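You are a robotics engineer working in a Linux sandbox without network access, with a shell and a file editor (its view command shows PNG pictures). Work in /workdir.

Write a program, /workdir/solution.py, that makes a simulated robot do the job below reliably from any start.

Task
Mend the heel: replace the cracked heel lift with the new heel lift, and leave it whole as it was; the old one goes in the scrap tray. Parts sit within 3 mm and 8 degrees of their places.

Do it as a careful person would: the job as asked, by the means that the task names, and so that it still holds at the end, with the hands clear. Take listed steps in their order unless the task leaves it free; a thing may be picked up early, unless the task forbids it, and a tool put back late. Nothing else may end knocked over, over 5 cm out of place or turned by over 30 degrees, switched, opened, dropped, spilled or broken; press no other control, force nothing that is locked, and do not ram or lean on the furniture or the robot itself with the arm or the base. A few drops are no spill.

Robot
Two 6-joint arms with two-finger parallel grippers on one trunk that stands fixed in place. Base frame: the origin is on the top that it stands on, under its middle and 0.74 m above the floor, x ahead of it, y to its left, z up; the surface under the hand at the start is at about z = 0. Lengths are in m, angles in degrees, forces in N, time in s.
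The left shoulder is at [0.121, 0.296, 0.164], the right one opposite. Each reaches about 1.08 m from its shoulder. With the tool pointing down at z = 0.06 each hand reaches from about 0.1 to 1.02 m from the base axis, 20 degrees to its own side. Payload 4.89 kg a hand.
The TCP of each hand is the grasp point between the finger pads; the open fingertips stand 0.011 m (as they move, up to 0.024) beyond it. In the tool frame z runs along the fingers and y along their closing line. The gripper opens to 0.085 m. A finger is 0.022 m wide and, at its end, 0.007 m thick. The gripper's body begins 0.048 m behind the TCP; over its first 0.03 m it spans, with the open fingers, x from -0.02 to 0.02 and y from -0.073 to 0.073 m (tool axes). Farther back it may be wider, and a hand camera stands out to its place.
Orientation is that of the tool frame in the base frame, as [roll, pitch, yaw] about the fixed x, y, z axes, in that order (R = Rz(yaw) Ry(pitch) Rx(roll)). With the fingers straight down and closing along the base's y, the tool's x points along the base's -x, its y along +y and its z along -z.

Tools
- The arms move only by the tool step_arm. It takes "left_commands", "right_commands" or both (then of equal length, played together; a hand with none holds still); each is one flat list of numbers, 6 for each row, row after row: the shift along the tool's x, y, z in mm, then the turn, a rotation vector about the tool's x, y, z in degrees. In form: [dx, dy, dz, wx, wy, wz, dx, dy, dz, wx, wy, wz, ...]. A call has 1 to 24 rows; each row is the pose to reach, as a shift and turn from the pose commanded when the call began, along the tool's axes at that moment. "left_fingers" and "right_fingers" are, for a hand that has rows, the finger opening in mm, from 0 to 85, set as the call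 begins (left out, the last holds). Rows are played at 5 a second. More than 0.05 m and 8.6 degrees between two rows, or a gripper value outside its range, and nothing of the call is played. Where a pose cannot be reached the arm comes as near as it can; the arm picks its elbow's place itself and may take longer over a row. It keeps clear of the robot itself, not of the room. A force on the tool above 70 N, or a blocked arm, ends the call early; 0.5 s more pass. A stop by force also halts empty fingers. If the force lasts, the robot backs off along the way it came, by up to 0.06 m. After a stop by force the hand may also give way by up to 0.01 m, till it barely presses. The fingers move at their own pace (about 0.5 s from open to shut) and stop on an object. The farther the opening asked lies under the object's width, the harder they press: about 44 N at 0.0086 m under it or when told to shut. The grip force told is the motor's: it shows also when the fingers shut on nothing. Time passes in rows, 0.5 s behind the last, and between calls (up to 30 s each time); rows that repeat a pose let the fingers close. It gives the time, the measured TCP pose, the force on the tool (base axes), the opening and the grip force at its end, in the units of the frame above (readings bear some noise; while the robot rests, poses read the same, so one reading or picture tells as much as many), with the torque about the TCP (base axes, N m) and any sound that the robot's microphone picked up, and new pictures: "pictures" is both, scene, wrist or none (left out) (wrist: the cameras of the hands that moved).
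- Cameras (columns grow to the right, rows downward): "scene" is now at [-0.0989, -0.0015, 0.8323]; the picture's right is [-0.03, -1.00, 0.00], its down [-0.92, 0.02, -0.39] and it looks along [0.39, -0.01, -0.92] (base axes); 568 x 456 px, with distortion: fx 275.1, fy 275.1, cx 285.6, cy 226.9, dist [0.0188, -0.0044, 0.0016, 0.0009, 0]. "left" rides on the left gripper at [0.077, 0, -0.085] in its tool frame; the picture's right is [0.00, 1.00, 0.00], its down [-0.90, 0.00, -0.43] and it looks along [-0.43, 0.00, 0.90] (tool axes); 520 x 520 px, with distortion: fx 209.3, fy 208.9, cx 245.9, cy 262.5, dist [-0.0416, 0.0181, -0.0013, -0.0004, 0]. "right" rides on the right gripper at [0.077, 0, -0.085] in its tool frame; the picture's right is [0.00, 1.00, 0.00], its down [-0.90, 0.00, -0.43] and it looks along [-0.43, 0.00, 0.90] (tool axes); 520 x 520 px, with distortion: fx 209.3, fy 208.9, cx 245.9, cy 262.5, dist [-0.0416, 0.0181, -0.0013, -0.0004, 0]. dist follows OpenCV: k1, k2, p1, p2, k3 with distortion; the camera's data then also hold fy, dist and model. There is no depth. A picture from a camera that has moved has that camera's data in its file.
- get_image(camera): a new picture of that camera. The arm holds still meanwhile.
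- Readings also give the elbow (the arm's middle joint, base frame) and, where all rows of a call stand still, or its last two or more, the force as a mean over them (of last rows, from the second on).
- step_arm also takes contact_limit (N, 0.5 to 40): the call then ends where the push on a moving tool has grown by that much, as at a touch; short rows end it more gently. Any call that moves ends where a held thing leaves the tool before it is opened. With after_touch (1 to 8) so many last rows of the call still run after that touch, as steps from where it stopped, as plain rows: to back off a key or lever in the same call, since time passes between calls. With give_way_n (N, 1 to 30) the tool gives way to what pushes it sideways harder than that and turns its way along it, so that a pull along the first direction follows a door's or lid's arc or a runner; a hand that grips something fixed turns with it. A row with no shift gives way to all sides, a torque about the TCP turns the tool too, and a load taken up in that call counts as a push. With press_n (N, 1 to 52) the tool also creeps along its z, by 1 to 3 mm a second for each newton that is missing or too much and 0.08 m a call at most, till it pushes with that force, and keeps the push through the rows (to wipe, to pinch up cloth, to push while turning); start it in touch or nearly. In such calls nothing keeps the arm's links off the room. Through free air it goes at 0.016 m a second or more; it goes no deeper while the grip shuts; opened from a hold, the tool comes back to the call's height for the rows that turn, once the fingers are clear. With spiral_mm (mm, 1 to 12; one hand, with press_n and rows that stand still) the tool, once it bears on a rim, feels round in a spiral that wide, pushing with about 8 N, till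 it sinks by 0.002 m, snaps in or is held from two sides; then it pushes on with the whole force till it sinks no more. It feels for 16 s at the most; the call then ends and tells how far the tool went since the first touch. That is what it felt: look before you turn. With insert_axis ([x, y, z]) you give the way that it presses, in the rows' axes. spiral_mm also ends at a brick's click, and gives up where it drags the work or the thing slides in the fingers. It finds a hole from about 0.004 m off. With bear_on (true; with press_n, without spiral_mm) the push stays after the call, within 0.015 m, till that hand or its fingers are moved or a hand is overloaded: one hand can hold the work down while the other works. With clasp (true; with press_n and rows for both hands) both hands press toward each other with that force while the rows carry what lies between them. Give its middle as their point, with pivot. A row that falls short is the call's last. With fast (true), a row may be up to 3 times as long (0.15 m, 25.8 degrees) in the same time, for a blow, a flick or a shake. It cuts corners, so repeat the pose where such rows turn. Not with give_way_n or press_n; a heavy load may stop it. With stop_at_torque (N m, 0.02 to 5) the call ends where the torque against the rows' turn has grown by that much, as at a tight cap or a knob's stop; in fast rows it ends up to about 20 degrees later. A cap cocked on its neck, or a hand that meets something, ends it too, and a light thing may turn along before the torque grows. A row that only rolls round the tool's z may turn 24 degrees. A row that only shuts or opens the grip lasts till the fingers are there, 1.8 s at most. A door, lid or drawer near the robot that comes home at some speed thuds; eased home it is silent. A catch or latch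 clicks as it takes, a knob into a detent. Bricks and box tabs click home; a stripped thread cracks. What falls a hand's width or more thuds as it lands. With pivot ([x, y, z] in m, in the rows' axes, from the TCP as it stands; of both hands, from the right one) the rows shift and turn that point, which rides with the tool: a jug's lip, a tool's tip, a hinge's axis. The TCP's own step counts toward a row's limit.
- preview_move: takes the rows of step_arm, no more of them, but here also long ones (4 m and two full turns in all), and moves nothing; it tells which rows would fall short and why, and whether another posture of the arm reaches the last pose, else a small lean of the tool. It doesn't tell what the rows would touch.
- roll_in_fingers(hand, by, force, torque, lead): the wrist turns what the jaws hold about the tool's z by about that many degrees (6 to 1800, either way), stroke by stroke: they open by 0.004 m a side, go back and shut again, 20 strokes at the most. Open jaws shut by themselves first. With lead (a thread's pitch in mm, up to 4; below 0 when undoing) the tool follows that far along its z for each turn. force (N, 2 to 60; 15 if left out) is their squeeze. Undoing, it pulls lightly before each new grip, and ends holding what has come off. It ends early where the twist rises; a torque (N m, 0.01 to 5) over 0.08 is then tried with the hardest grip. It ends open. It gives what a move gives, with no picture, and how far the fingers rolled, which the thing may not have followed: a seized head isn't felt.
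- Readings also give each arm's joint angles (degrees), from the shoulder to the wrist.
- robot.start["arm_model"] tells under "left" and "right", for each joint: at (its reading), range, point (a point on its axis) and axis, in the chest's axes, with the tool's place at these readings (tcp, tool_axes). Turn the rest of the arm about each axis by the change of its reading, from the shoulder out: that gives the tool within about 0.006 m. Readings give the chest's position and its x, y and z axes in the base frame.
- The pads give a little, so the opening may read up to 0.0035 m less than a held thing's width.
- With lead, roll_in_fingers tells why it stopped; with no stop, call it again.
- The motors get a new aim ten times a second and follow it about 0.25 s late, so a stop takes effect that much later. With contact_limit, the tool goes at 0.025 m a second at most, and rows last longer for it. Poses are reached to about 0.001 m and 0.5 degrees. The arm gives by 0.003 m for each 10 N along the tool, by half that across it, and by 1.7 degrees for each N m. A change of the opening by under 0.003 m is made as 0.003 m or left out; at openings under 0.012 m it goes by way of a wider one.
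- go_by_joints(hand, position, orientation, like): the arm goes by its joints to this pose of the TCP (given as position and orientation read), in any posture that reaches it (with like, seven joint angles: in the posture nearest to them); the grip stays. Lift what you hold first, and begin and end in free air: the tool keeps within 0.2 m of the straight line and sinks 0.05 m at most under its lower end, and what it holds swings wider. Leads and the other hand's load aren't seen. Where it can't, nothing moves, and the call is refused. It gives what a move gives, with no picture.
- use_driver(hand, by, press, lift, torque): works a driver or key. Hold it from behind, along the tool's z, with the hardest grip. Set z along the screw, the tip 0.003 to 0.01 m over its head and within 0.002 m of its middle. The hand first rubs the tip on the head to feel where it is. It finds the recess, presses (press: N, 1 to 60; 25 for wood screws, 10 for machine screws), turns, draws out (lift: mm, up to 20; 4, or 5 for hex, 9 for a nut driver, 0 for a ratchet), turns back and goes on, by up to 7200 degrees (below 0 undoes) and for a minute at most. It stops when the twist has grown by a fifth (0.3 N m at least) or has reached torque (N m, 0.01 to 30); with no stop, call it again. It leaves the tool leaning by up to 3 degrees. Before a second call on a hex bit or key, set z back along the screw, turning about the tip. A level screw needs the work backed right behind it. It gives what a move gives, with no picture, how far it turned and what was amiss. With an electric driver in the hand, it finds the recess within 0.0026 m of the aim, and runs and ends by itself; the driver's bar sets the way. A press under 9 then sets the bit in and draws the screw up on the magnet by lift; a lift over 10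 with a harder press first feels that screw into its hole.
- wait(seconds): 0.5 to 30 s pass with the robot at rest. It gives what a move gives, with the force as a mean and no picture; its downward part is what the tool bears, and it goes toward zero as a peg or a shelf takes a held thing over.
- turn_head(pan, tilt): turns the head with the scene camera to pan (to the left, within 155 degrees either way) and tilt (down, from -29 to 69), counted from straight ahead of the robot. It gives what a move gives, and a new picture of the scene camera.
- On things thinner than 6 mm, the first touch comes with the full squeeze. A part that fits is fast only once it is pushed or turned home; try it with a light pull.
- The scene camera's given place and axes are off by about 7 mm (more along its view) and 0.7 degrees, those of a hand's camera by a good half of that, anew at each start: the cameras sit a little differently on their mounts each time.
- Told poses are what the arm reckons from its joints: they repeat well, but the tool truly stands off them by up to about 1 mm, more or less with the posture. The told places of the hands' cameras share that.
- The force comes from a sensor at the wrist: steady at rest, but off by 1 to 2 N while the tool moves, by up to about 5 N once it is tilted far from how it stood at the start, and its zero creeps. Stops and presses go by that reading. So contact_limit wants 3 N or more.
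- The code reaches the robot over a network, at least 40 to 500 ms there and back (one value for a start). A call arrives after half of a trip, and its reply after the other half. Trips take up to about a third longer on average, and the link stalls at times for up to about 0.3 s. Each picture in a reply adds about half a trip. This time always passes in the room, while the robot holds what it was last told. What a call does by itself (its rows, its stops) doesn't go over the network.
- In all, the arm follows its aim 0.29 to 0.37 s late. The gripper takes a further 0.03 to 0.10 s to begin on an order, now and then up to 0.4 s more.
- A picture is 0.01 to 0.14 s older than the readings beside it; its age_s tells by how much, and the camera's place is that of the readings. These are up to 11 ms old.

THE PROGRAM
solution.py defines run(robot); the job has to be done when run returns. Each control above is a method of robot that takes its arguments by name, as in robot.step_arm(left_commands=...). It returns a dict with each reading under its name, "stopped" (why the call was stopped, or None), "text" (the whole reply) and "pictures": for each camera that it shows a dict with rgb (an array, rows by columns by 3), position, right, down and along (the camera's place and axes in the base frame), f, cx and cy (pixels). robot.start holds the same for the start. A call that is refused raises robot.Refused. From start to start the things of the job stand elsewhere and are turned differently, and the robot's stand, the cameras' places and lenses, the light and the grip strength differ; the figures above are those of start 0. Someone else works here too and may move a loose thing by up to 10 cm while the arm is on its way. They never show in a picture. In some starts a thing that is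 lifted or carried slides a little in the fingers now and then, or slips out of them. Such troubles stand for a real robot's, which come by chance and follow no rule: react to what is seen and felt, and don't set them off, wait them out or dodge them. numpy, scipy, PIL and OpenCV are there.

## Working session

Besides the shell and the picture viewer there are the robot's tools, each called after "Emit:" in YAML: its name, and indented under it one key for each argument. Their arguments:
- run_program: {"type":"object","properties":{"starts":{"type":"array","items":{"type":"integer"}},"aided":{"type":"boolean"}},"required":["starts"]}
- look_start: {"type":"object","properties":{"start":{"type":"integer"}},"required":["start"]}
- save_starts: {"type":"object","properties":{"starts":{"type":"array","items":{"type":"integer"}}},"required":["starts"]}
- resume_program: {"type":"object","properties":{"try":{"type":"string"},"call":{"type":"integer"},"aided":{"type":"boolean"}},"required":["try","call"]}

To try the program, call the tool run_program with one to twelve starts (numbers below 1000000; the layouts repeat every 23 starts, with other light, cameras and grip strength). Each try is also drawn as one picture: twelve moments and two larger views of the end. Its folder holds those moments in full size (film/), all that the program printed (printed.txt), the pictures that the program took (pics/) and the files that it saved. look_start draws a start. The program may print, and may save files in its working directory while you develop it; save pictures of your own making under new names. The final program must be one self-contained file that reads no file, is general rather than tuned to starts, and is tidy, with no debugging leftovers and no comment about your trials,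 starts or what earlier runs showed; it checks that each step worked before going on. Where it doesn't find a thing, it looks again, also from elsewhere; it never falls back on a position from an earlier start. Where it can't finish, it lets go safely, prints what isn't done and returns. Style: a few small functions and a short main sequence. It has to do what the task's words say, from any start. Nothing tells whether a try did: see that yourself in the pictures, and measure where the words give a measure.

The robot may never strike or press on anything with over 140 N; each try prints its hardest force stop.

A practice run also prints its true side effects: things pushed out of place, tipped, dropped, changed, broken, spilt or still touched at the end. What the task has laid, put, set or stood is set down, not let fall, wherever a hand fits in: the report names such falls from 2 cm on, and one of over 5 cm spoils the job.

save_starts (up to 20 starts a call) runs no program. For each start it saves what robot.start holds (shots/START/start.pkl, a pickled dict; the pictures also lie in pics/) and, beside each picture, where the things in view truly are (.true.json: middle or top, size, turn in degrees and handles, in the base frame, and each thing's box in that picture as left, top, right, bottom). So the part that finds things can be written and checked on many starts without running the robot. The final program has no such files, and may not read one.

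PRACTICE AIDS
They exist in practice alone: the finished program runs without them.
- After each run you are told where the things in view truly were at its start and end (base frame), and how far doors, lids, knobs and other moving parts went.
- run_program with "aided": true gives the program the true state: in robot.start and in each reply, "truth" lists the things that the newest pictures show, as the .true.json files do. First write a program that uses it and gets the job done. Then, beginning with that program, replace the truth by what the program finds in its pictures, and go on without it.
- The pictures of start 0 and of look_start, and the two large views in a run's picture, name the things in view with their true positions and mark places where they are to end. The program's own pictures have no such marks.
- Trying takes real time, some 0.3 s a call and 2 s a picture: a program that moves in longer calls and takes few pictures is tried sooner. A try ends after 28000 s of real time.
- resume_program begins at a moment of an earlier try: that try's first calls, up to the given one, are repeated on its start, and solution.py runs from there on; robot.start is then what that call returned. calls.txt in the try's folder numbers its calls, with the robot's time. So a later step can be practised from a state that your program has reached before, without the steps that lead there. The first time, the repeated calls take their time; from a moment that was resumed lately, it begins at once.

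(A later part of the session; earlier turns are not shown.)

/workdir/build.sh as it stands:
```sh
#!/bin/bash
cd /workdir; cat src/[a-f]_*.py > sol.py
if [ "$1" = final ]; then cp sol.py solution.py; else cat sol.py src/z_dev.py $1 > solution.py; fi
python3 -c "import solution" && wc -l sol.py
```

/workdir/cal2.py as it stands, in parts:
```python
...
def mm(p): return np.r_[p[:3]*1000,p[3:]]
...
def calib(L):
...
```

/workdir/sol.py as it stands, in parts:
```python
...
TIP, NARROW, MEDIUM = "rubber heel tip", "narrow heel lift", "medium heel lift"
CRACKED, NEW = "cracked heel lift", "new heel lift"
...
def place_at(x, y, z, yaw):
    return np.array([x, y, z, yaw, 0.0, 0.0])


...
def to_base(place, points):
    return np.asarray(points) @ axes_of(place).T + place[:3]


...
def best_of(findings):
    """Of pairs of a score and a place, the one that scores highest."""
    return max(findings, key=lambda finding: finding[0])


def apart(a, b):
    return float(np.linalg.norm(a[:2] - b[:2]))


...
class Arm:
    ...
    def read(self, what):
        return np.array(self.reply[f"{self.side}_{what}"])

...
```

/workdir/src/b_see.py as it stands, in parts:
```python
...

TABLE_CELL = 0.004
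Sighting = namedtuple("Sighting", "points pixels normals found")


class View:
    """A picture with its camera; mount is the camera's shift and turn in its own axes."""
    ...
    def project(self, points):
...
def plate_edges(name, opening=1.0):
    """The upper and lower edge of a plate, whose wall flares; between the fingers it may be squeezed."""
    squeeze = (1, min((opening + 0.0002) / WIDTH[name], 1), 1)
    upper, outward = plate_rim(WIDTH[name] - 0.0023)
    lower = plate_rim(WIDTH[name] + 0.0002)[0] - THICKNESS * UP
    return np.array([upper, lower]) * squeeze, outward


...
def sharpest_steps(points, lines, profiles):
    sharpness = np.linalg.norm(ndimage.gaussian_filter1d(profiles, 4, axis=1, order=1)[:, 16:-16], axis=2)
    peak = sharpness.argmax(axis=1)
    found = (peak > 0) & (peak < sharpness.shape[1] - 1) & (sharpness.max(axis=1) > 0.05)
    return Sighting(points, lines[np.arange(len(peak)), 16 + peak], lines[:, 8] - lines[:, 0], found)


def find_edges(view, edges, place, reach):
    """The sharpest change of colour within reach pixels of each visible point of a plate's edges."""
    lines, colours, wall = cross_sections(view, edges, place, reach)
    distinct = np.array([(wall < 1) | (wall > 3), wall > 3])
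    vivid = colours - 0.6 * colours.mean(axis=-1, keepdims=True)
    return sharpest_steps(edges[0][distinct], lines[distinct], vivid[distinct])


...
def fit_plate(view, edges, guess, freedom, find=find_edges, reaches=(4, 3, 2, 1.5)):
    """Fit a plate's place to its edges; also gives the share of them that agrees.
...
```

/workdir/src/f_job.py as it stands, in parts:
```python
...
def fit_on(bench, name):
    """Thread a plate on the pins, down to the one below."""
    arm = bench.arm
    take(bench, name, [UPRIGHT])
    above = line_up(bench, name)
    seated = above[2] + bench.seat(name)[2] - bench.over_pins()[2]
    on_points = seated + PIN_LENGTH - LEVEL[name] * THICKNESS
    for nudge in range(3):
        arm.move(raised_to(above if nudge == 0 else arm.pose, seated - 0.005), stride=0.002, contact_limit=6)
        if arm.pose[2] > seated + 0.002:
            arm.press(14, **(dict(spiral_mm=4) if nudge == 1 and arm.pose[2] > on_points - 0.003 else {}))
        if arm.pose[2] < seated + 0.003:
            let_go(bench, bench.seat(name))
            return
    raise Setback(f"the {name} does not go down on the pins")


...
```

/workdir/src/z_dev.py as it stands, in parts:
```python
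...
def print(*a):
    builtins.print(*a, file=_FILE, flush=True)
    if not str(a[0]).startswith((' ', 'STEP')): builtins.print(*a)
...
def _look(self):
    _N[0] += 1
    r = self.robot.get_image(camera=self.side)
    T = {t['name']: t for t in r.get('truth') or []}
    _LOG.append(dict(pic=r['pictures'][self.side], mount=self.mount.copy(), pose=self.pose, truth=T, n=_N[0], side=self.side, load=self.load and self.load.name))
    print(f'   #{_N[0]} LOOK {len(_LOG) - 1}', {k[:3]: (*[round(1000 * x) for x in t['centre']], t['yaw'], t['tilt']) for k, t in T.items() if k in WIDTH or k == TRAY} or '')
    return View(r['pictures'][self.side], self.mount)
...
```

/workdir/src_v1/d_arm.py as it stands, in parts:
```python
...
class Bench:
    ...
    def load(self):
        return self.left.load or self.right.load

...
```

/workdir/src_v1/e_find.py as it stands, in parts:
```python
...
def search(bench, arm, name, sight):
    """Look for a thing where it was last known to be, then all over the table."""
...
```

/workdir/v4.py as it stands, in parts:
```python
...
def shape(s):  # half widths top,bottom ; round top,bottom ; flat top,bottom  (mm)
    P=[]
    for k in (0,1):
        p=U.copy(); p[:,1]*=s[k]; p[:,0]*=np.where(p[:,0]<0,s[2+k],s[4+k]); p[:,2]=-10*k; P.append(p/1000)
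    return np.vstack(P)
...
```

```bash
cd /workdir; sed -i 's/side=self.side, load=/side=self.side, opening=self.opening, load=/' src/z_dev.py
cat > cal5.py <<'EOF'
from cal2 import *
import re,os
def openings(run):
    f=run+'/log.txt'; f=f if os.path.exists(f) else run+'/printed.txt'; O={}; o=None
    for l in open(f):
        m=re.search(r'#\d+ l t=.* o (\S+)',l)
        if m: o=float(m[1])
        m=re.search(r'LOOK (\d+)',l)
        if m: O[int(m[1])]=o
    return O
R=[]
for run in sys.argv[1:]:
    L=pickle.load(open(f'{run}/log.pkl','rb')); M,h,g,n,e=calib(L); O=openings(run)
    for i,l in enumerate(L):
        if l['load']!=TIP: continue
        t=l['truth'][TIP]
        q=place_at(*t['centre'][:2],t['centre'][2]+.005,t['yaw']); v=View(l['pic'],M); out=[]
        for E,find in ((plate_edges(TIP,O[i]),find_edges),(plate_edges(TIP,O[i]),find_silhouette),(plate_edges(TIP),find_edges)):
            s,p=best_of(fit_plate(v,E,np.r_[to_base(q,(a,0,0)),q[3:]],(0.01, 0.002, 0.003, 2, 5, 0),find) for a in (0,-.003,.003))
            out.append(np.r_[mm(p-q-(h-g))[[1,2,4]],s*10])
        print(run[5:],i,O[i],t['tilt'],*out); R.append(out)
print(np.mean(R,0),np.std(R,0))
EOF
python3 cal5.py runs/013_start* runs/010_start{2,7} runs/008_start17
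```

```text
013_start0 33 0.0437 0 [ 1.2 -2.1  1.3  9.0] [ 0.2 -0.5 -0.8  7.0] [ 1.7 -3.0  1.7  6.9]
013_start0 34 0.0437 0 [ 0.6 -1.4  0.8  9.0] [-0.3  0.1 -1.1  6.8] [ 1.0 -2.1  1.0  7.0]
013_start0 36 0.0456 1 [ 0.5 -1.2  0.7  9.1] [-0.4  0.2 -1.1  6.8] [ 0.5 -1.3  0.7  8.5]
013_start0 37 0.0456 1 [-0.0 -1.8  1.2  8.7] [-1.1 -0.0 -1.0  6.8] [ 0.1 -2.0  1.4  8.5]
013_start1 29 0.0436 0 [ 0.3  0.1 -0.5  9.4] [-0.6  1.3 -1.4  6.5] [ 6.3 -6.4 -0.1  6.9]
013_start1 30 0.0436 0 [-1.4  1.9 -1.4  9.4] [-2.1  3.3 -3.1  6.1] [ 0.5 -0.9  0.2  8.6]
013_start1 31 0.0457 0 [-0.2  0.1 -0.4  9.2] [-1.1  1.5 -1.5  6.2] [-0.0 -0.2 -0.1  9.2]
013_start1 32 0.0457 0 [ 0.2 -0.2  0.0  9.5] [-0.7  1.2 -1.2  6.4] [ 0.3 -0.4  0.1  9.5]
013_start6 37 0.0435 0 [ 0.1 -1.2  2.3  7.9] [-1.0  0.8 -0.6  6.7] [ 0.5 -1.8  2.3  7.2]
013_start6 38 0.0435 0 [-0.1  0.0  0.4  7.6] [-0.5  0.7 -0.7  6.8] [ 1.3 -2.3  2.6  6.9]
010_start2 27 0.0439 0 [-0.4  0.4  0.9  8.3] [-1.1  1.6 -0.4  7.0] [ 3.2 -4.6  4.7  7.0]
010_start2 28 0.0452 0 [-0.9  0.4  0.1  8.7] [-1.5  1.3 -0.9  7.0] [-0.9  0.2 -0.1  7.6]
010_start7 36 0.044 0 [ 0.8 -1.8  0.9  9.3] [-0.1 -0.2 -1.5  7.0] [ 1.7 -3.2  1.6  7.7]
010_start7 37 0.0452 0 [-0.2 -0.8  0.4  8.3] [-6.6  3.4  5.6  7.1] [ 0.3 -1.6  1.1  8.2]
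008_start17 32 0.0441 0 [ 1.4 -1.7  1.3  9.7] [ 0.5 -0.3 -0.3  6.8] [ 2.0 -2.5  1.7  7.2]
008_start17 33 0.0441 8 [ 1.6 -1.4 -6.4  9.3] [ 1.1 -0.3 -7.7  6.7] [ 2.4 -3.0 -5.6  7.2]
[[ 0.2 -0.7  0.1  8.9]
 [-1.0  0.9 -1.1  6.7]
 [ 1.3 -2.2  0.8  7.8]] [[0.8 1.1 1.9 0.6]
 [1.6 1.1 2.4 0.3]
 [1.6 1.6 2.0 0.8]]
```

```bash
cd /workdir; sed -i 's/on_points - 0.003 else/on_points - 0.004 else/' src/f_job.py; ./build.sh; n=$(grep -n -m1 "left the fingers" runs/013_start0/log.txt | cut -d: -f1); tail -n +$((n-8)) runs/013_start0/log.txt | head -42 | sed "s/'med.*//" | cut -c1-200
```

```text
1153 sol.py
   #99 l t=188.0 [102.8 -200.6 66.6 -186.9 -0.2] F [1.0, -0.1, -0.3] o 0.0715  
   #100 LOOK 18 {'new': (99, -199, 5, -7.0, 0), 
   sight_lying new heel lift -> (0.9375, [98.3 -199.9 10.0 -7.1 0.0 0.0]) 
   still_there new heel lift -> True 
   #101 l t=190.9 [101.9 -200.3 22.2 -187.0 0.3] F [0.1, 0.4, 0.1] o 0.0715 {'contact_limit': 8} 
   #102 l t=192.6 [101.8 -200.3 22.5 -187.0 0.3] F [0.3, 0.3, 0.9] o 0.0547  
   #103 l t=194.3 [101.0 -199.9 65.9 -187.0 -0.2] F [0.2, 0.4, 0.1] o 0.0547  ['IN [-3. -1. 18.] y-0 t1']
   #104 l t=196.9 [147.4 -82.6 194.7 -122.0 -0.3] F [0.9, 0.2, 0.5] o 0.0415  ['IN [ 39.  -9. 189.] y-6 t2', 'heard: thud', 'stopped in row 10 (left hand): the held thing left the tool; the commanded 
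fit the new heel lift: the new heel lift has left the fingers
   #105 l t=202.4 [117.5 -158.9 111.6 -164.0 -0.2] F [0.4, 0.6, -0.1] o 0.0415 {'contact_limit': 25} 
   #106 l t=205.8 [101.0 -200.3 65.7 -187.2 0.2] F [0.6, 0.2, -0.3] o 0.0415 {'contact_limit': 25} 
   #107 l t=207.9 [147.7 -82.3 239.6 -187.2 0.1] F [0.8, 0.0, -0.1] o 0.0415  
   #108 LOOK 19 {'new': (159, -45, 5, 53.0, 0), 
   sight_lying new heel lift -> (0.9586, [158.3 -44.7 10.0 52.2 0.0 0.0]) 
   choose_grip new heel lift (G(0,0)) -> G(90,30) 
   #109 l t=209.9 [147.8 -82.5 239.8 -187.2 0.2] F [0.6, 0.3, -0.1] o 0.0715  
   #110 l t=215.3 [176.2 -59.0 63.8 -37.6 30.4] F [0.9, 0.8, 0.7] o 0.0715  
   #111 LOOK 20 {'new': (159, -45, 5, 53.0, 0), 
   sight_lying new heel lift -> (0.9858, [160.5 -45.9 10.0 53.1 0.0 0.0]) 
   still_there new heel lift -> True 
   #112 l t=218.2 [164.0 -48.8 25.0 -37.2 30.0] F [0.6, 0.7, 0.8] o 0.0715 {'contact_limit': 8} 
   #113 l t=220.0 [164.0 -47.8 25.0 -37.2 30.0] F [0.7, 0.9, 0.7] o 0.0545  
   #114 l t=221.7 [179.7 -60.4 63.5 -36.7 29.9] F [0.9, 1.1, -0.4] o 0.0545  ['IN [-5. -0. 21.] y-90 t0']
   free_place G(0,0) -> [100.0 -200.0 10.0 -306.7 0.0 0.0] 
   #115 l t=224.0 [117.9 -214.7 64.0 -37.0 30.0] F [1.1, 1.3, -0.4] o 0.0545  ['IN [-5.  0. 20.] y-90 t0']
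   #116 l t=226.3 [103.9 -202.1 33.8 -36.3 30.0] F [1.7, 1.2, 0.4] o 0.0545 {'contact_limit': 5} ['IN [-4.  0. 20.] y-90 t0']
   #117 l t=228.8 [103.9 -202.2 25.0 -36.3 30.0] F [1.8, 1.0, 0.9] o 0.0545 {'contact_limit': 4} ['IN [-5. -0. 20.] y-90 t0', 'stopped in row 9 (left hand): TOUCH']
   #118 l t=230.3 [103.9 -202.2 25.0 -36.4 30.0] F [1.7, 1.1, 0.8] o 0.0648  
   #119 l t=231.8 [118.2 -213.7 63.7 -36.9 29.9] F [0.7, 1.2, -0.2] o 0.0648  
   choose_grip new heel lift (G(0,0)) -> G(0,0) 
   #120 l t=233.0 [118.2 -213.7 63.7 -36.9 30.0] F [0.9, 1.2, -0.1] o 0.0708  
   #121 l t=236.6 [102.3 -197.9 65.8 -126.6 -0.1] F [0.3, 0.4, 0.1] o 0.0708  
   #122 LOOK 21 {'new': (99, -199, 5, 54.0, 0), 
   sight_lying new heel lift -> (0.9068, [99.8 -200.0 10.0 53.3 0.0 0.0]) 
   still_there new heel lift -> True 
   #123 l t=239.6 [101.9 -197.5 22.5 -126.6 0.4] F [0.4, 0.2, 0.3] o 0.0708 {'contact_limit': 8} 
   #124 l t=241.3 [101.9 -197.5 22.8 -126.6 0.4] F [0.4, 0.1, 1.3] o 0.0547  
   #125 l t=243.0 [100.9 -197.0 66.3 -126.6 -0.4] F [0.3, -0.1, -0.5] o 0.0547  ['IN [-3. -0. 18.] y-0 t1']
   #126 l t=244.8 [126.0 -136.7 133.1 -100.3 -0.1] F [-0.2, 0.0, -0.1] o 0.0408  ['IN [-33.  -5. 128.] y-12 t0', 'stopped in row 5 (left hand): the held thing left the tool; the commanded pose is now 
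fit the new heel lift: the new heel lift has left the fingers
   #127 l t=249.3 [101.2 -197.5 65.8 -126.5 0.0] F [0.4, 0.2, 0.0] o 0.0408 {'contact_limit': 25} 
   #128 l t=251.2 [127.4 -137.4 240.9 -126.9 -0.2] F [0.2, 0.3, -0.1] o 0.0408  
```

Emit:
run_program:
  starts: [3,4,5,10,11,12]
  aided: true

```text
start 3: the program ran to its end; ended at 371 s after 174 calls; force stops 0; side effects: none; picture: runs/014_start3/film.png
truly, at the start (base frame, m): new heel lift middle [0.177, -0.336, 0.005], turned -5.0 degrees; medium heel lift middle [0.23, 0.11, 0.15], turned -90.0 degrees; narrow heel lift middle [0.23, 0.11, 0.16], turned -90.0 degrees; rubber heel tip middle [0.23, 0.11, 0.17], turned -90.0 degrees; cracked heel lift middle [0.23, 0.11, 0.14], turned -90.0 degrees; heel scrap top [0.331, -0.078, 0.004], turned -70.0 degrees; leaflet middle [0.557, 0.107, 0.133], turned -84.0 degrees; rolled belt middle [0.63, 0.57, 0.017], turned 53.0 degrees; polish tin lid middle [0.63, -0.38, 0.019], turned -90.0 degrees
truly, at the end (base frame, m): new heel lift middle [0.23, 0.11, 0.14], turned -91.0 degrees; medium heel lift middle [0.23, 0.11, 0.15], turned -91.0 degrees; narrow heel lift middle [0.23, 0.109, 0.16], turned -90.0 degrees; rubber heel tip middle [0.23, 0.11, 0.17], turned -90.0 degrees; cracked heel lift middle [0.339, -0.078, 0.009], turned -135.0 degrees; heel scrap top [0.331, -0.078, 0.004], turned -70.0 degrees; leaflet middle [0.557, 0.107, 0.133], turned -84.0 degrees
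The heel is mended.

start 4: the program ran to its end; ended at 226 s after 120 calls; force stops 0; side effects: none; picture: runs/014_start4/film.png
truly, at the start (base frame, m): new heel lift middle [0.191, -0.023, 0.005], turned -105.0 degrees; medium heel lift middle [0.23, 0.21, 0.15], turned -90.0 degrees; narrow heel lift middle [0.23, 0.21, 0.16], turned -90.0 degrees; rubber heel tip middle [0.23, 0.21, 0.17], turned -90.0 degrees; cracked heel lift middle [0.23, 0.21, 0.14], turned -90.0 degrees; heel scrap top [0.206, -0.188, 0.004], turned -95.0 degrees; leaflet middle [0.574, 0.31, 0.133], turned -86.0 degrees
truly, at the end (base frame, m): new heel lift middle [0.191, -0.023, 0.005], turned -105.0 degrees; medium heel lift middle [0.4, 0.051, 0.005], turned -90.0 degrees; narrow heel lift middle [0.375, 0.175, 0.005], turned -90.0 degrees; rubber heel tip middle [0.326, 0.301, 0.005], turned -90.0 degrees; cracked heel lift middle [0.447, -0.366, 0.005], turned 12.0 degrees; heel scrap top [0.206, -0.188, 0.004], turned -95.0 degrees; leaflet middle [0.574, 0.31, 0.133], turned -86.0 degrees
lay the cracked heel lift in the scrap tray: the cracked heel lift is not borne where it should be
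lay the cracked heel lift in the scrap tray: the cracked heel lift is not borne where it should be
lay the cracked heel lift in the scrap tray: the cracked heel lift is not borne where it should be
lay the cracked heel lift in the scrap tray: the cracked heel lift is not borne where it should be
lay the cracked heel lift in the scrap tray: the cracked heel lift is not borne where it should be
lay the cracked heel lift in the scrap tray: the cracked heel lift is not borne where it should be
lay the cracked heel lift in the scrap tray: the cracked heel lift is not borne where it should be
clear the hand: the cracked heel lift is not borne where it should be
clear the hand: the cracked heel lift is not borne where it should be
clear the hand: the cracked heel lift has left the fingers
Not done: lay the cracked heel lift in the scrap tray; fit the new heel lift; fit the medium heel lift; fit the narrow heel lift; fasten the rubber heel tip

start 5: the program ran to its end; ended at 332 s after 175 calls; force stops 0; side effects: none; picture: runs/014_start5/film.png
truly, at the start (base frame, m): new heel lift middle [0.154, -0.035, 0.005], turned -69.0 degrees; medium heel lift middle [0.28, 0.21, 0.15], turned -90.0 degrees; narrow heel lift middle [0.28, 0.21, 0.16], turned -90.0 degrees; rubber heel tip middle [0.28, 0.21, 0.17], turned -90.0 degrees; cracked heel lift middle [0.28, 0.21, 0.14], turned -90.0 degrees; heel scrap top [0.339, -0.164, 0.004], turned -57.0 degrees; leaflet middle [0.49, 0.204, 0.133], turned -111.0 degrees
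truly, at the end (base frame, m): new heel lift middle [0.28, 0.209, 0.14], turned -90.0 degrees; medium heel lift middle [0.281, 0.21, 0.15], turned -90.0 degrees; narrow heel lift middle [0.281, 0.21, 0.16], turned -90.0 degrees; rubber heel tip middle [0.28, 0.21, 0.17], turned -91.0 degrees; cracked heel lift middle [0.338, -0.164, 0.009], turned 34.0 degrees; heel scrap top [0.339, -0.164, 0.004], turned -57.0 degrees; leaflet middle [0.49, 0.204, 0.133], turned -111.0 degrees
The heel is mended.

start 10: the program ran to its end; ended at 356 s after 183 calls; force stops 0; side effects: none; picture: runs/014_start10/film.png
truly, at the start (base frame, m): new heel lift middle [0.166, -0.029, 0.005], turned 39.0 degrees; medium heel lift middle [0.23, 0.16, 0.15], turned -90.0 degrees; narrow heel lift middle [0.23, 0.16, 0.16], turned -90.0 degrees; rubber heel tip middle [0.23, 0.16, 0.17], turned -90.0 degrees; cracked heel lift middle [0.23, 0.16, 0.14], turned -90.0 degrees; heel scrap top [0.323, -0.214, 0.004], turned -166.0 degrees; leaflet middle [0.554, 0.278, 0.133], turned -82.0 degrees
truly, at the end (base frame, m): new heel lift middle [0.23, 0.159, 0.14], turned -90.0 degrees; medium heel lift middle [0.231, 0.16, 0.15], turned -90.0 degrees; narrow heel lift middle [0.23, 0.16, 0.16], turned -90.0 degrees; rubber heel tip middle [0.23, 0.16, 0.17], turned -90.0 degrees; cracked heel lift middle [0.322, -0.216, 0.009], turned -97.0 degrees; heel scrap top [0.323, -0.214, 0.004], turned -166.0 degrees; leaflet middle [0.554, 0.278, 0.133], turned -82.0 degrees
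The heel is mended.

start 11: the program ran to its end; ended at 473 s after 246 calls; force stops 0; side effects: none; picture: runs/014_start11/film.png
truly, at the start (base frame, m): new heel lift middle [0.335, -0.097, 0.005], turned -15.0 degrees; medium heel lift middle [0.23, 0.01, 0.15], turned -90.0 degrees; narrow heel lift middle [0.23, 0.01, 0.16], turned -90.0 degrees; rubber heel tip middle [0.23, 0.01, 0.17], turned -90.0 degrees; cracked heel lift middle [0.23, 0.01, 0.14], turned -90.0 degrees; heel scrap top [0.258, -0.25, 0.004], turned -168.0 degrees; leaflet middle [0.506, -0.043, 0.133], turned -88.0 degrees
truly, at the end (base frame, m): new heel lift middle [0.335, -0.097, 0.005], turned -15.0 degrees; medium heel lift middle [0.301, 0.301, 0.005], turned -90.0 degrees; narrow heel lift middle [0.3, 0.175, 0.005], turned -90.0 degrees; rubber heel tip middle [0.15, 0.15, 0.005], turned -89.0 degrees; cracked heel lift middle [0.075, -0.225, 0.005], turned -20.0 degrees; heel scrap top [0.258, -0.25, 0.004], turned -168.0 degrees; leaflet middle [0.506, -0.043, 0.133], turned -88.0 degrees
lay the cracked heel lift in the scrap tray: the scrap tray is not where it was seen
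lay the cracked heel lift in the scrap tray: the scrap tray is not where it was seen
lay the cracked heel lift in the scrap tray: the scrap tray is not where it was seen
lay the cracked heel lift in the scrap tray: the scrap tray is not where it was seen
lay the cracked heel lift in the scrap tray: the scrap tray is not where it was seen
lay the cracked heel lift in the scrap tray: the scrap tray is not where it was seen
lay the cracked heel lift in the scrap tray: the scrap tray is not where it was seen
clear the hand: the left hand fell short (out of reach)
clear the hand: the left hand fell short (out of reach)
clear the hand: the left hand fell short (out of reach)
clear the hand: the left hand fell short (out of reach)
clear the hand: the left hand fell short (out of reach)
clear the hand: the left hand fell short (out of reach)
clear the hand: the left hand fell short (out of reach)
Not done: lay the cracked heel lift in the scrap tray; fit the new heel lift; fit the medium heel lift; fit the narrow heel lift; fasten the rubber heel tip

start 12: the program ran to its end; ended at 353 s after 195 calls; force stops 0; side effects: none; picture: runs/014_start12/film.png
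truly, at the start (base frame, m): new heel lift middle [0.121, -0.027, 0.005], turned -120.0 degrees; medium heel lift middle [0.28, 0.16, 0.15], turned -90.0 degrees; narrow heel lift middle [0.28, 0.16, 0.16], turned -90.0 degrees; rubber heel tip middle [0.28, 0.16, 0.17], turned -90.0 degrees; cracked heel lift middle [0.28, 0.16, 0.14], turned -90.0 degrees; heel scrap top [0.118, -0.26, 0.004], turned -10.0 degrees; leaflet middle [0.539, 0.156, 0.133], turned -97.0 degrees
truly, at the end (base frame, m): new heel lift middle [0.28, 0.159, 0.14], turned -90.0 degrees; medium heel lift middle [0.28, 0.16, 0.15], turned -90.0 degrees; narrow heel lift middle [0.28, 0.16, 0.16], turned -90.0 degrees; rubber heel tip middle [0.28, 0.16, 0.17], turned -90.0 degrees; cracked heel lift middle [0.118, -0.264, 0.009], turned -56.0 degrees; heel scrap top [0.118, -0.26, 0.004], turned -10.0 degrees; leaflet middle [0.539, 0.156, 0.133], turned -97.0 degrees
fit the narrow heel lift: the narrow heel lift does not sit well in the fingers
The heel is mended.
```

```bash
cd /workdir; cat > ar.sh <<'EOF'
#!/bin/bash
# ar.sh run pattern before after [keep]
f=runs/$1/log.txt; n=$(grep -n -m1 -- "$2" $f | cut -d: -f1)
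tail -n +$((n-$3)) $f | head -$(($3+$4)) | python3 -c "
import sys,re
for l in sys.stdin:
    if 'LOOK' in l: l=l.split('{')[0]+' '.join(re.findall(r\"'(?:${5:-new})': \([^)]*\)\",l))
    for a,b in ((\"'hardest press of base, trunk or arm so far: \",'H'),('the commanded pose is now the measured one',''),(' heel lift',''),('contact_limit','cl'),('stopped in row',''),(' (left hand)',''),(' 0.0 0.0]',']'),(\"'\",'')): l=l.replace(a,b)
    print(l.strip()[:${6:-200}])"
EOF
chmod +x ar.sh; ./ar.sh 014_start4 "not borne" 16 8 "cra|scr"; echo; ./ar.sh 014_start11 "not where it was seen" 26 1 "cra|scr"; echo;  ./ar.sh 014_start11 "out of reach" 4 5 "cra|scr" 400; echo; ./ar.sh 014_start12 "sit well" 12 1 nar
```

```text
tray_place G(0,35) -> (0.01, [206.0 -192.0 13.0 197.5])
tray_place G(0,-35) -> (0.01, [206.0 -192.0 13.0 332.5])
choose_grip cracked (G(0,0), G(180,0), G(0,20), G(180,20), G(0,-20), G(180,-20)) -> G(0,0)
#72 l t=126.4 [205.8 -187.8 239.7 90.0 0.0] F [0.8, 0.2, -0.8] o 0.0716
#73 l t=129.6 [231.1 207.3 218.1 90.0 0.3] F [0.7, -0.2, 0.4] o 0.0716
#74 l t=132.9 [230.5 206.7 157.8 89.5 -0.5] F [0.4, -0.5, 0.8] o 0.0716 {cl: 8}
#75 l t=134.7 [230.4 206.7 158.0 89.5 -0.5] F [0.5, -0.6, 0.8] o 0.0547
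#76 l t=139.5 [229.9 206.6 217.4 90.0 0.1] F [0.9, 0.1, -0.5] o 0.0547  [IN [-2. -0. 18.] y-0 t1]
tray_place G(0,0) -> (0.01, [206.0 -192.0 13.0 310.0])
#77 l t=145.0 [200.1 50.0 340.2 -69.8 0.0] F [1.0, -0.1, -0.1] o 0.0547  [IN [-3. -0. 18.] y-0 t1]
#78 l t=150.3 [207.7 -193.9 68.2 -230.0 0.0] F [0.3, -0.5, 0.4] o 0.0547  [IN [-3.  0. 21.] y0 t5]
#79 LOOK 14 cra: (206, -192, 47, -50.0, 5) scr: (206, -188, 13, -95.0, 0)
match_tray  -> (0.7387, [206.0 -188.0 25.0 85.0])
still_there scrap tray -> True
#80 l t=152.9 [207.8 -194.1 34.4 -230.1 0.0] F [1.2, 0.0, 0.4] o 0.0547 {cl: 5} [IN [-3. -0. 21.] y0 t5]
#81 l t=154.3 [207.8 -194.1 32.5 -230.1 0.0] F [0.7, -0.2, 0.5] o 0.0547 {cl: 4} [IN [-3. -0. 22.] y0 t5,  4: TOUCH]
lay the cracked in the scrap tray: the cracked is not borne where it should be
#82 l t=156.7 [208.1 -195.1 69.4 -230.1 0.0] F [1.1, -0.6, 0.1] o 0.0547 {cl: 25} [IN [-3.  0. 21.] y0 t5]
tray_place G(0,0) -> (0.01, [206.0 -188.0 13.0 310.0])
tray_place G(0,20) -> (0.01, [206.0 -188.0 13.0 220.0])
tray_place G(0,-20) -> (0.01, [206.0 -188.0 13.0 310.0])
tray_place G(0,35) -> (0.01, [206.0 -188.0 13.0 197.5])
tray_place G(0,-35) -> (0.01, [206.0 -188.0 13.0 332.5])
tray_place G(0,0) -> (0.01, [206.0 -188.0 13.0 310.0])

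#79 l t=150.4 [199.9 -99.6 240.5 94.8 -19.9] F [1.3, 0.7, 0.1] o 0.0548  [IN [ 2.  0. 21.] y0 t1]
#80 l t=152.4 [261.1 -270.0 240.2 100.0 -20.1] F [0.8, 0.6, -0.5] o 0.0548  [IN [ 2.  0. 21.] y-0 t0]
#81 l t=154.3 [261.6 -271.7 69.3 100.1 -19.8] F [1.1, 0.3, 0.1] o 0.0548  [IN [ 1. -0. 21.] y-0 t1]
#82 LOOK 14 cra: (261, -266, 49, -80.0, 1) scr: (258, -250, 13, -168.0, 0)
match_tray  -> (0.5725, [258.0 -264.0 25.0 10.0])
still_there scrap tray -> False
#83 l t=155.8 [265.4 -291.5 125.1 100.1 -19.8] F [0.8, 0.0, 0.0] o 0.0548  [IN [ 1.  0. 21.] y-0 t1]
#84 l t=157.4 [258.1 -252.3 240.3 100.0 -0.1] F [-0.1, 0.3, -0.5] o 0.0548  [IN [ 2.  0. 20.] y-0 t20]
#85 LOOK 15 cra: (258, -254, 220, -80.0, 20) scr: (258, -250, 13, -168.0, 0)
match_tray  -> (0.9061, [258.0 -252.0 25.0 10.0])
tray_place G(0,-20) -> (0.01, [258.0 -252.0 13.0 280.0])
#86 l t=159.4 [264.8 -290.4 125.5 100.0 -20.0] F [0.7, 0.2, 0.4] o 0.0548  [IN [ 2. -0. 21.] y-0 t0]
#87 l t=160.6 [261.5 -271.3 69.8 100.0 -19.9] F [1.3, -0.3, 0.1] o 0.0548  [IN [ 2. -0. 20.] y0 t1]
#88 LOOK 16 cra: (260, -266, 49, -80.0, 1) scr: (258, -250, 13, -168.0, 0)
match_tray  -> (0.5759, [258.0 -264.0 25.0 10.0])
still_there scrap tray -> False
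#89 l t=162.2 [264.8 -290.9 125.8 100.0 -20.0] F [1.0, 0.2, 0.2] o 0.0548  [IN [ 1. -0. 21.] y0 t0]
#90 l t=163.8 [258.7 -252.1 240.1 100.0 -0.1] F [-0.3, -0.2, -0.7] o 0.0548  [IN [ 2.  0. 21.] y0 t20]
#91 LOOK 17 cra: (259, -254, 219, -80.0, 20) scr: (258, -250, 13, -168.0, 0)
match_tray  -> (0.9018, [258.0 -252.0 25.0 10.0])
tray_place G(0,-20) -> (0.01, [258.0 -252.0 13.0 280.0])
#92 l t=165.8 [264.4 -290.7 125.8 99.9 -20.0] F [1.1, -0.3, -0.1] o 0.0548  [IN [ 1.  0. 21.] y0 t1]
#93 l t=167.0 [261.7 -271.4 69.4 100.0 -19.8] F [1.3, -0.3, 0.4] o 0.0548  [IN [ 2. -0. 21.] y0 t1]
#94 LOOK 18 cra: (261, -266, 49, -80.0, 1) scr: (258, -250, 13, -168.0, 0)
match_tray  -> (0.5772, [262.0 -264.0 25.0 15.0])
still_there scrap tray -> False
lay the cracked in the scrap tray: the scrap tray is not where it was seen

#209 l t=302.5 [80.1 -227.2 25.4 -200.0 -20.4] F [-0.4, 0.5, 0.4] o 0.0548 {cl: 4} [IN [ 2. -0. 21.] y0 t0,  9: TOUCH]
#210 l t=304.1 [80.1 -227.2 25.3 -200.0 -20.4] F [0.1, 0.1, -0.7] o 0.0644
#211 l t=305.7 [92.6 -230.9 66.2 -200.0 -19.9] F [0.1, -0.1, -1.6] o 0.0644
#212 l t=307.6 [111.2 -238.4 240.3 -200.0 -19.8] F [0.1, -0.1, -1.4] o 0.0644
#213 l t=311.4 [387.0 128.9 395.4 -199.5 -0.9] F [-0.5, -0.2, -0.7] o 0.0644  [left hand out of reach, approached as far as the arm can: row 15 (row 15: joint 6 at its end (1 is at the shoulder); short by 0.025 m and 1.0 degrees)]
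clear the hand: the left hand fell short (out of reach)
#214 l t=317.1 [318.8 38.3 357.0 -199.4 -5.6] F [0.3, 0.5, -0.6] o 0.0644 {cl: 25}
#215 l t=322.7 [250.3 -52.4 318.5 -199.8 -10.2] F [0.4, 0.3, -0.6] o 0.0644 {cl: 25}
#216 l t=328.3 [182.0 -142.9 279.8 -199.9 -15.0] F [0.2, 0.5, -0.3] o 0.0644 {cl: 25}

sight_load [280.6 159.3 193.5 -90.0] -> [280.9 165.9 190.5 -90.5 -8.8 0.0]
#144 l t=273.8 [280.4 146.7 206.7 90.2 -9.0] F [1.3, 0.4, 0.0] o 0.0486 {cl: 8} [IN [-4.  0. 19.] y-0 t9]
#145 LOOK 28 nar: (280, 154, 189, -90.0, 9)
sight_load [280.9 159.3 192.8 -90.0] -> [280.9 152.6 194.8 -89.4 9.0 0.0]
#146 l t=275.2 [279.9 156.3 206.6 89.8 -0.1] F [0.3, -0.3, 0.5] o 0.0486 {cl: 8} [IN [-4.  1. 19.] y0 t0]
free_place G(0,0) -> [125.0 150.0 10.0 -90.2]
#147 l t=276.9 [200.0 200.6 239.4 89.7 0.1] F [0.6, 0.2, 0.4] o 0.0486  [IN [-3. -0. 18.] y0 t0]
#148 l t=278.9 [124.8 147.2 67.8 89.7 0.2] F [0.5, 0.2, 0.3] o 0.0486  [IN [-4.  1. 18.] y0 t0]
#149 l t=281.1 [125.8 146.8 32.0 89.7 0.2] F [0.4, 0.1, 0.7] o 0.0486 {cl: 5} [IN [-4.  1. 18.] y0 t0]
#150 l t=283.6 [126.4 146.2 23.3 89.7 -0.3] F [0.4, 0.2, 0.1] o 0.0486 {cl: 4} [IN [-4.  0. 18.] y0 t1,  9: TOUCH]
#151 l t=285.1 [125.2 146.3 23.6 89.7 -0.3] F [0.7, 0.2, 0.3] o 0.0585
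#152 l t=286.6 [125.3 147.2 67.0 89.7 -0.1] F [0.3, 0.2, 0.3] o 0.0585
fit the narrow: the narrow does not sit well in the fingers
```

```bash
cd /workdir; ./ar.sh 014_start12 "sit well" 20 -8 nar; cat > v8.py <<'EOF'
from cal2 import *
run=sys.argv[1]; L=pickle.load(open(f'runs/{run}/log.pkl','rb')); ims=[]
for i in map(int,sys.argv[2:]):
    l=L[i]; n=l['load']; t=l['truth'][n]; v=View(l['pic'],l['mount']); q=place_at(*t['centre'][:2],t['centre'][2]+.005,t['yaw']); E=plate_edges(n,l['opening'])
    R=[fit_plate(v,E,np.r_[to_base(q,(a,0,0)),q[3:]],(0.01, 0.002, 0.003, 2, 5, 0)) for a in np.linspace(-.009,.009,7)]
    for s,p in R: print(i,'%.2f'%s,mm(p-q))
    p=best_of(R)[1]
    c=v.project(q[:3]); k=4.5; M=np.array([[k,0,300-k*c[0]],[0,k,330-k*c[1]]])
    im=cv2.warpAffine((255*(np.asarray(l['pic']['rgb'])/255)**.8).astype(np.uint8),M,(600,600),flags=cv2.INTER_CUBIC)
    for u in v.project(to_base(p,find_edges(v,E,p,1.5).points)): cv2.circle(im,tuple((k*(u-c)+(300,330)).astype(int)),1,(255,0,255),-1)
    ims.append(im)
cv2.imwrite('v1.png',np.hstack(ims)[...,::-1])
EOF
python3 v8.py 014_start12 25 27
```

```text
#138 l t=269.2 [281.4 155.8 218.2 89.7 0.2] F [-0.2, 0.4, 0.0] o 0.0486  [IN [-4.  0. 18.] y0 t0]
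#139 LOOK 25 nar: (281, 160, 200, -90.0, 0)
sight_load [281.4 158.8 204.9 -90.0] -> [282.1 166.4 202.7 -90.8 -9.0 0.0]
#140 l t=270.9 [279.7 147.4 207.9 90.4 -8.8] F [0.8, 0.0, 0.2] o 0.0486 {cl: 8} [IN [-4.  1. 19.] y1 t9]
#141 LOOK 26 nar: (279, 154, 190, -89.0, 9)
sight_load [280.3 160.3 194.2 -90.0] -> [279.9 153.0 195.9 -89.3 8.8 0.0]
#142 l t=272.3 [280.3 155.6 206.2 89.8 -0.1] F [0.4, -0.1, 0.4] o 0.0486 {cl: 8} [IN [-4.  0. 18.] y0 t0]
#143 LOOK 27 nar: (280, 160, 188, -90.0, 1)
sight_load [280.6 159.3 193.5 -90.0] -> [280.9 165.9 190.5 -90.5 -8.8 0.0]
#144 l t=273.8 [280.4 146.7 206.7 90.2 -9.0] F [1.3, 0.4, 0.0] o 0.0486 {cl: 8} [IN [-4.  0. 19.] y-0 t9]
#145 LOOK 28 nar: (280, 154, 189, -90.0, 9)
sight_load [280.9 159.3 192.8 -90.0] -> [280.9 152.6 194.8 -89.4 9.0 0.0]
25 0.55 [ 1.1  6.4 -1.1 -0.6 -4.3  0.0]
25 0.87 [ 1.1  6.3 -2.3 -0.8 -9.0  0.0]
25 0.86 [ 1.0 -0.1  0.1  0.0  0.7  0.0]
25 0.85 [ 1.0 -0.1  0.0  0.0  0.7  0.0]
25 0.83 [ 1.0 -0.1  0.1  0.0  0.8  0.0]
25 0.60 [ 0.8 -6.2  1.7 -0.0  4.8  0.0]
25 0.41 [ 0.8 -9.5  0.1  0.1 -2.7  0.0]
27 0.46 [ 0.6  6.6 -0.5  0.4 -0.8  0.0]
27 0.87 [ 0.9  6.0 -2.6 -0.6 -8.7  0.0]
27 0.69 [ 0.8  2.0 -0.8 -0.6 -3.7  0.0]
27 0.82 [ 0.7 -0.5 -0.2 -0.1  1.0  0.0]
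27 0.84 [ 0.7 -0.5 -0.2 -0.0  1.1  0.0]
27 0.57 [ 0.6 -6.7  1.0 -0.2  3.8  0.0]
27 0.69 [ 0.6 -7.8 -0.6 -0.1 -4.9  0.0]
```

View /workdir/v1.png

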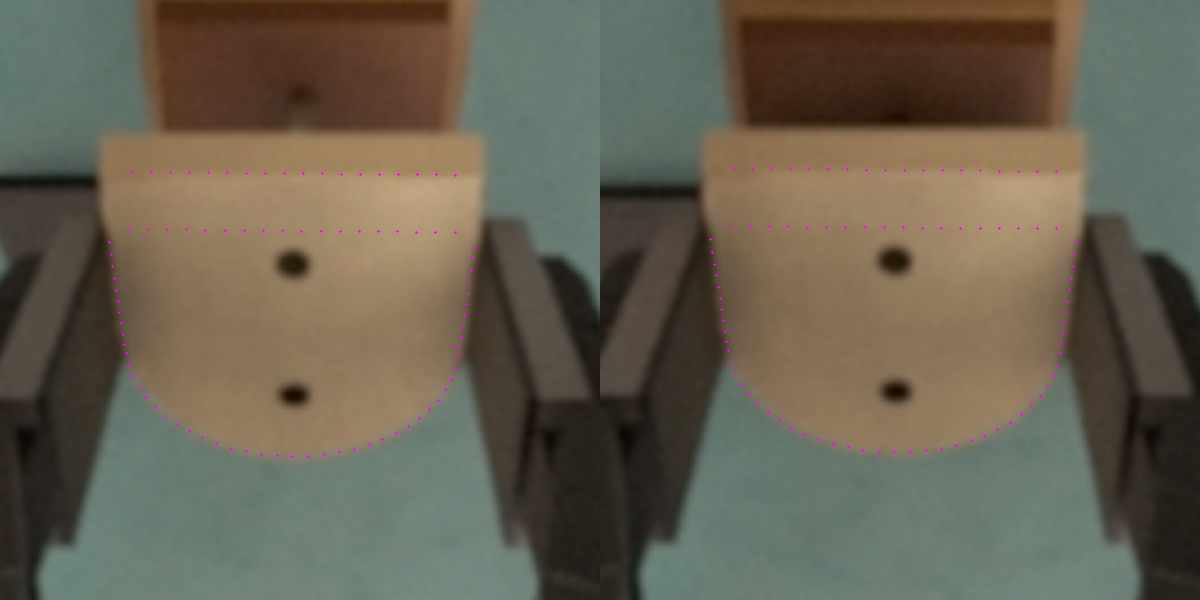

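```bash
cd /workdir; python3 - <<'EOF'
p='src/b_see.py'; s=open(p).read()
s=s.replace('''    found = (peak > 0) & (peak < sharpness.shape[1] - 1) & (sharpness.max(axis=1) > 0.05)''','''    grain = GRAIN * np.sqrt(abs(profiles.mean(axis=(1, 2))))
    found = (peak > 0) & (peak < sharpness.shape[1] - 1) & (sharpness.max(axis=1) > grain)''')
s=s.replace("TABLE_CELL = 0.004\n","TABLE_CELL = 0.004\nGRAIN = 0.04\n")
open(p,'w').write(s)
EOF
./build.sh; cat > v9.py <<'EOF'
from cal2 import *
np.set_printoptions(precision=2)
D=[]
for run in sys.argv[2:]:
    for i,l in enumerate(pickle.load(open(f'{run}/log.pkl','rb'))):
        n=l['load']
        if n and n!=CRACKED and l['truth'][n]['centre'][2]>.17 and l['truth'][n]['tilt']<3 and l['pose'][2]>.212: D.append((run,i,l))
for gr in map(float,sys.argv[1].split(',')):
    sol.GRAIN=gr; S={}
    for run,i,l in D:
        n=l['load']; t=l['truth'][n]; v=View(l['pic'],l['mount']); q=place_at(*t['centre'][:2],t['centre'][2]+.005,t['yaw']); E=plate_edges(n,l['opening'])
        R=[fit_plate(v,E,np.r_[to_base(q,(a,0,0)),q[3:]],(0.01, 0.002, 0.003, 2, 5, 0)) for a in np.linspace(-.009,.009,7)]
        S.setdefault(n[:3],[]).append((max([s for s,p in R if apart(p,q)<.0025]+[0]),max([s for s,p in R if apart(p,q)>=.0025]+[0])))
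    print('GRAIN',gr)
    for k,r in S.items(): print(k,' '.join('%.2f/%.2f'%x for x in r))
EOF
export OMP_NUM_THREADS=1 OPENBLAS_NUM_THREADS=1; python3 v9.py .01,.04 runs/014_* >o1 & python3 v9.py .06,.09 runs/014_* > o2; wait; cat o1 o2
```

```text
1155 sol.py
GRAIN 0.01
new 0.97/0.75 0.91/0.77 0.90/0.86 0.95/0.83
med 0.90/0.67 0.86/0.84 0.91/0.68 0.87/0.82
nar 0.93/0.79 0.86/0.87 0.95/0.82 0.95/0.69 0.94/0.76
rub 0.85/0.63 0.87/0.71 0.85/0.68 0.94/0.70
GRAIN 0.04
new 0.97/0.80 0.91/0.79 0.90/0.78 0.95/0.82
med 0.91/0.75 0.87/0.79 0.91/0.63 0.87/0.79
nar 0.93/0.79 0.86/0.87 0.95/0.80 0.95/0.69 0.94/0.83
rub 0.85/0.62 0.86/0.63 0.85/0.75 0.94/0.64
GRAIN 0.06
new 0.95/0.77 0.91/0.78 0.90/0.72 0.95/0.80
med 0.89/0.78 0.86/0.74 0.91/0.77 0.87/0.76
nar 0.93/0.76 0.85/0.83 0.95/0.78 0.95/0.79 0.94/0.83
rub 0.82/0.63 0.80/0.55 0.76/0.67 0.94/0.64
GRAIN 0.09
new 0.94/0.75 0.91/0.77 0.89/0.72 0.95/0.77
med 0.89/0.74 0.86/0.74 0.87/0.74 0.87/0.51
nar 0.93/0.74 0.85/0.79 0.95/0.78 0.95/0.77 0.94/0.75
rub 0.76/0.61 0.75/0.48 0.62/0.61 0.86/0.61
```

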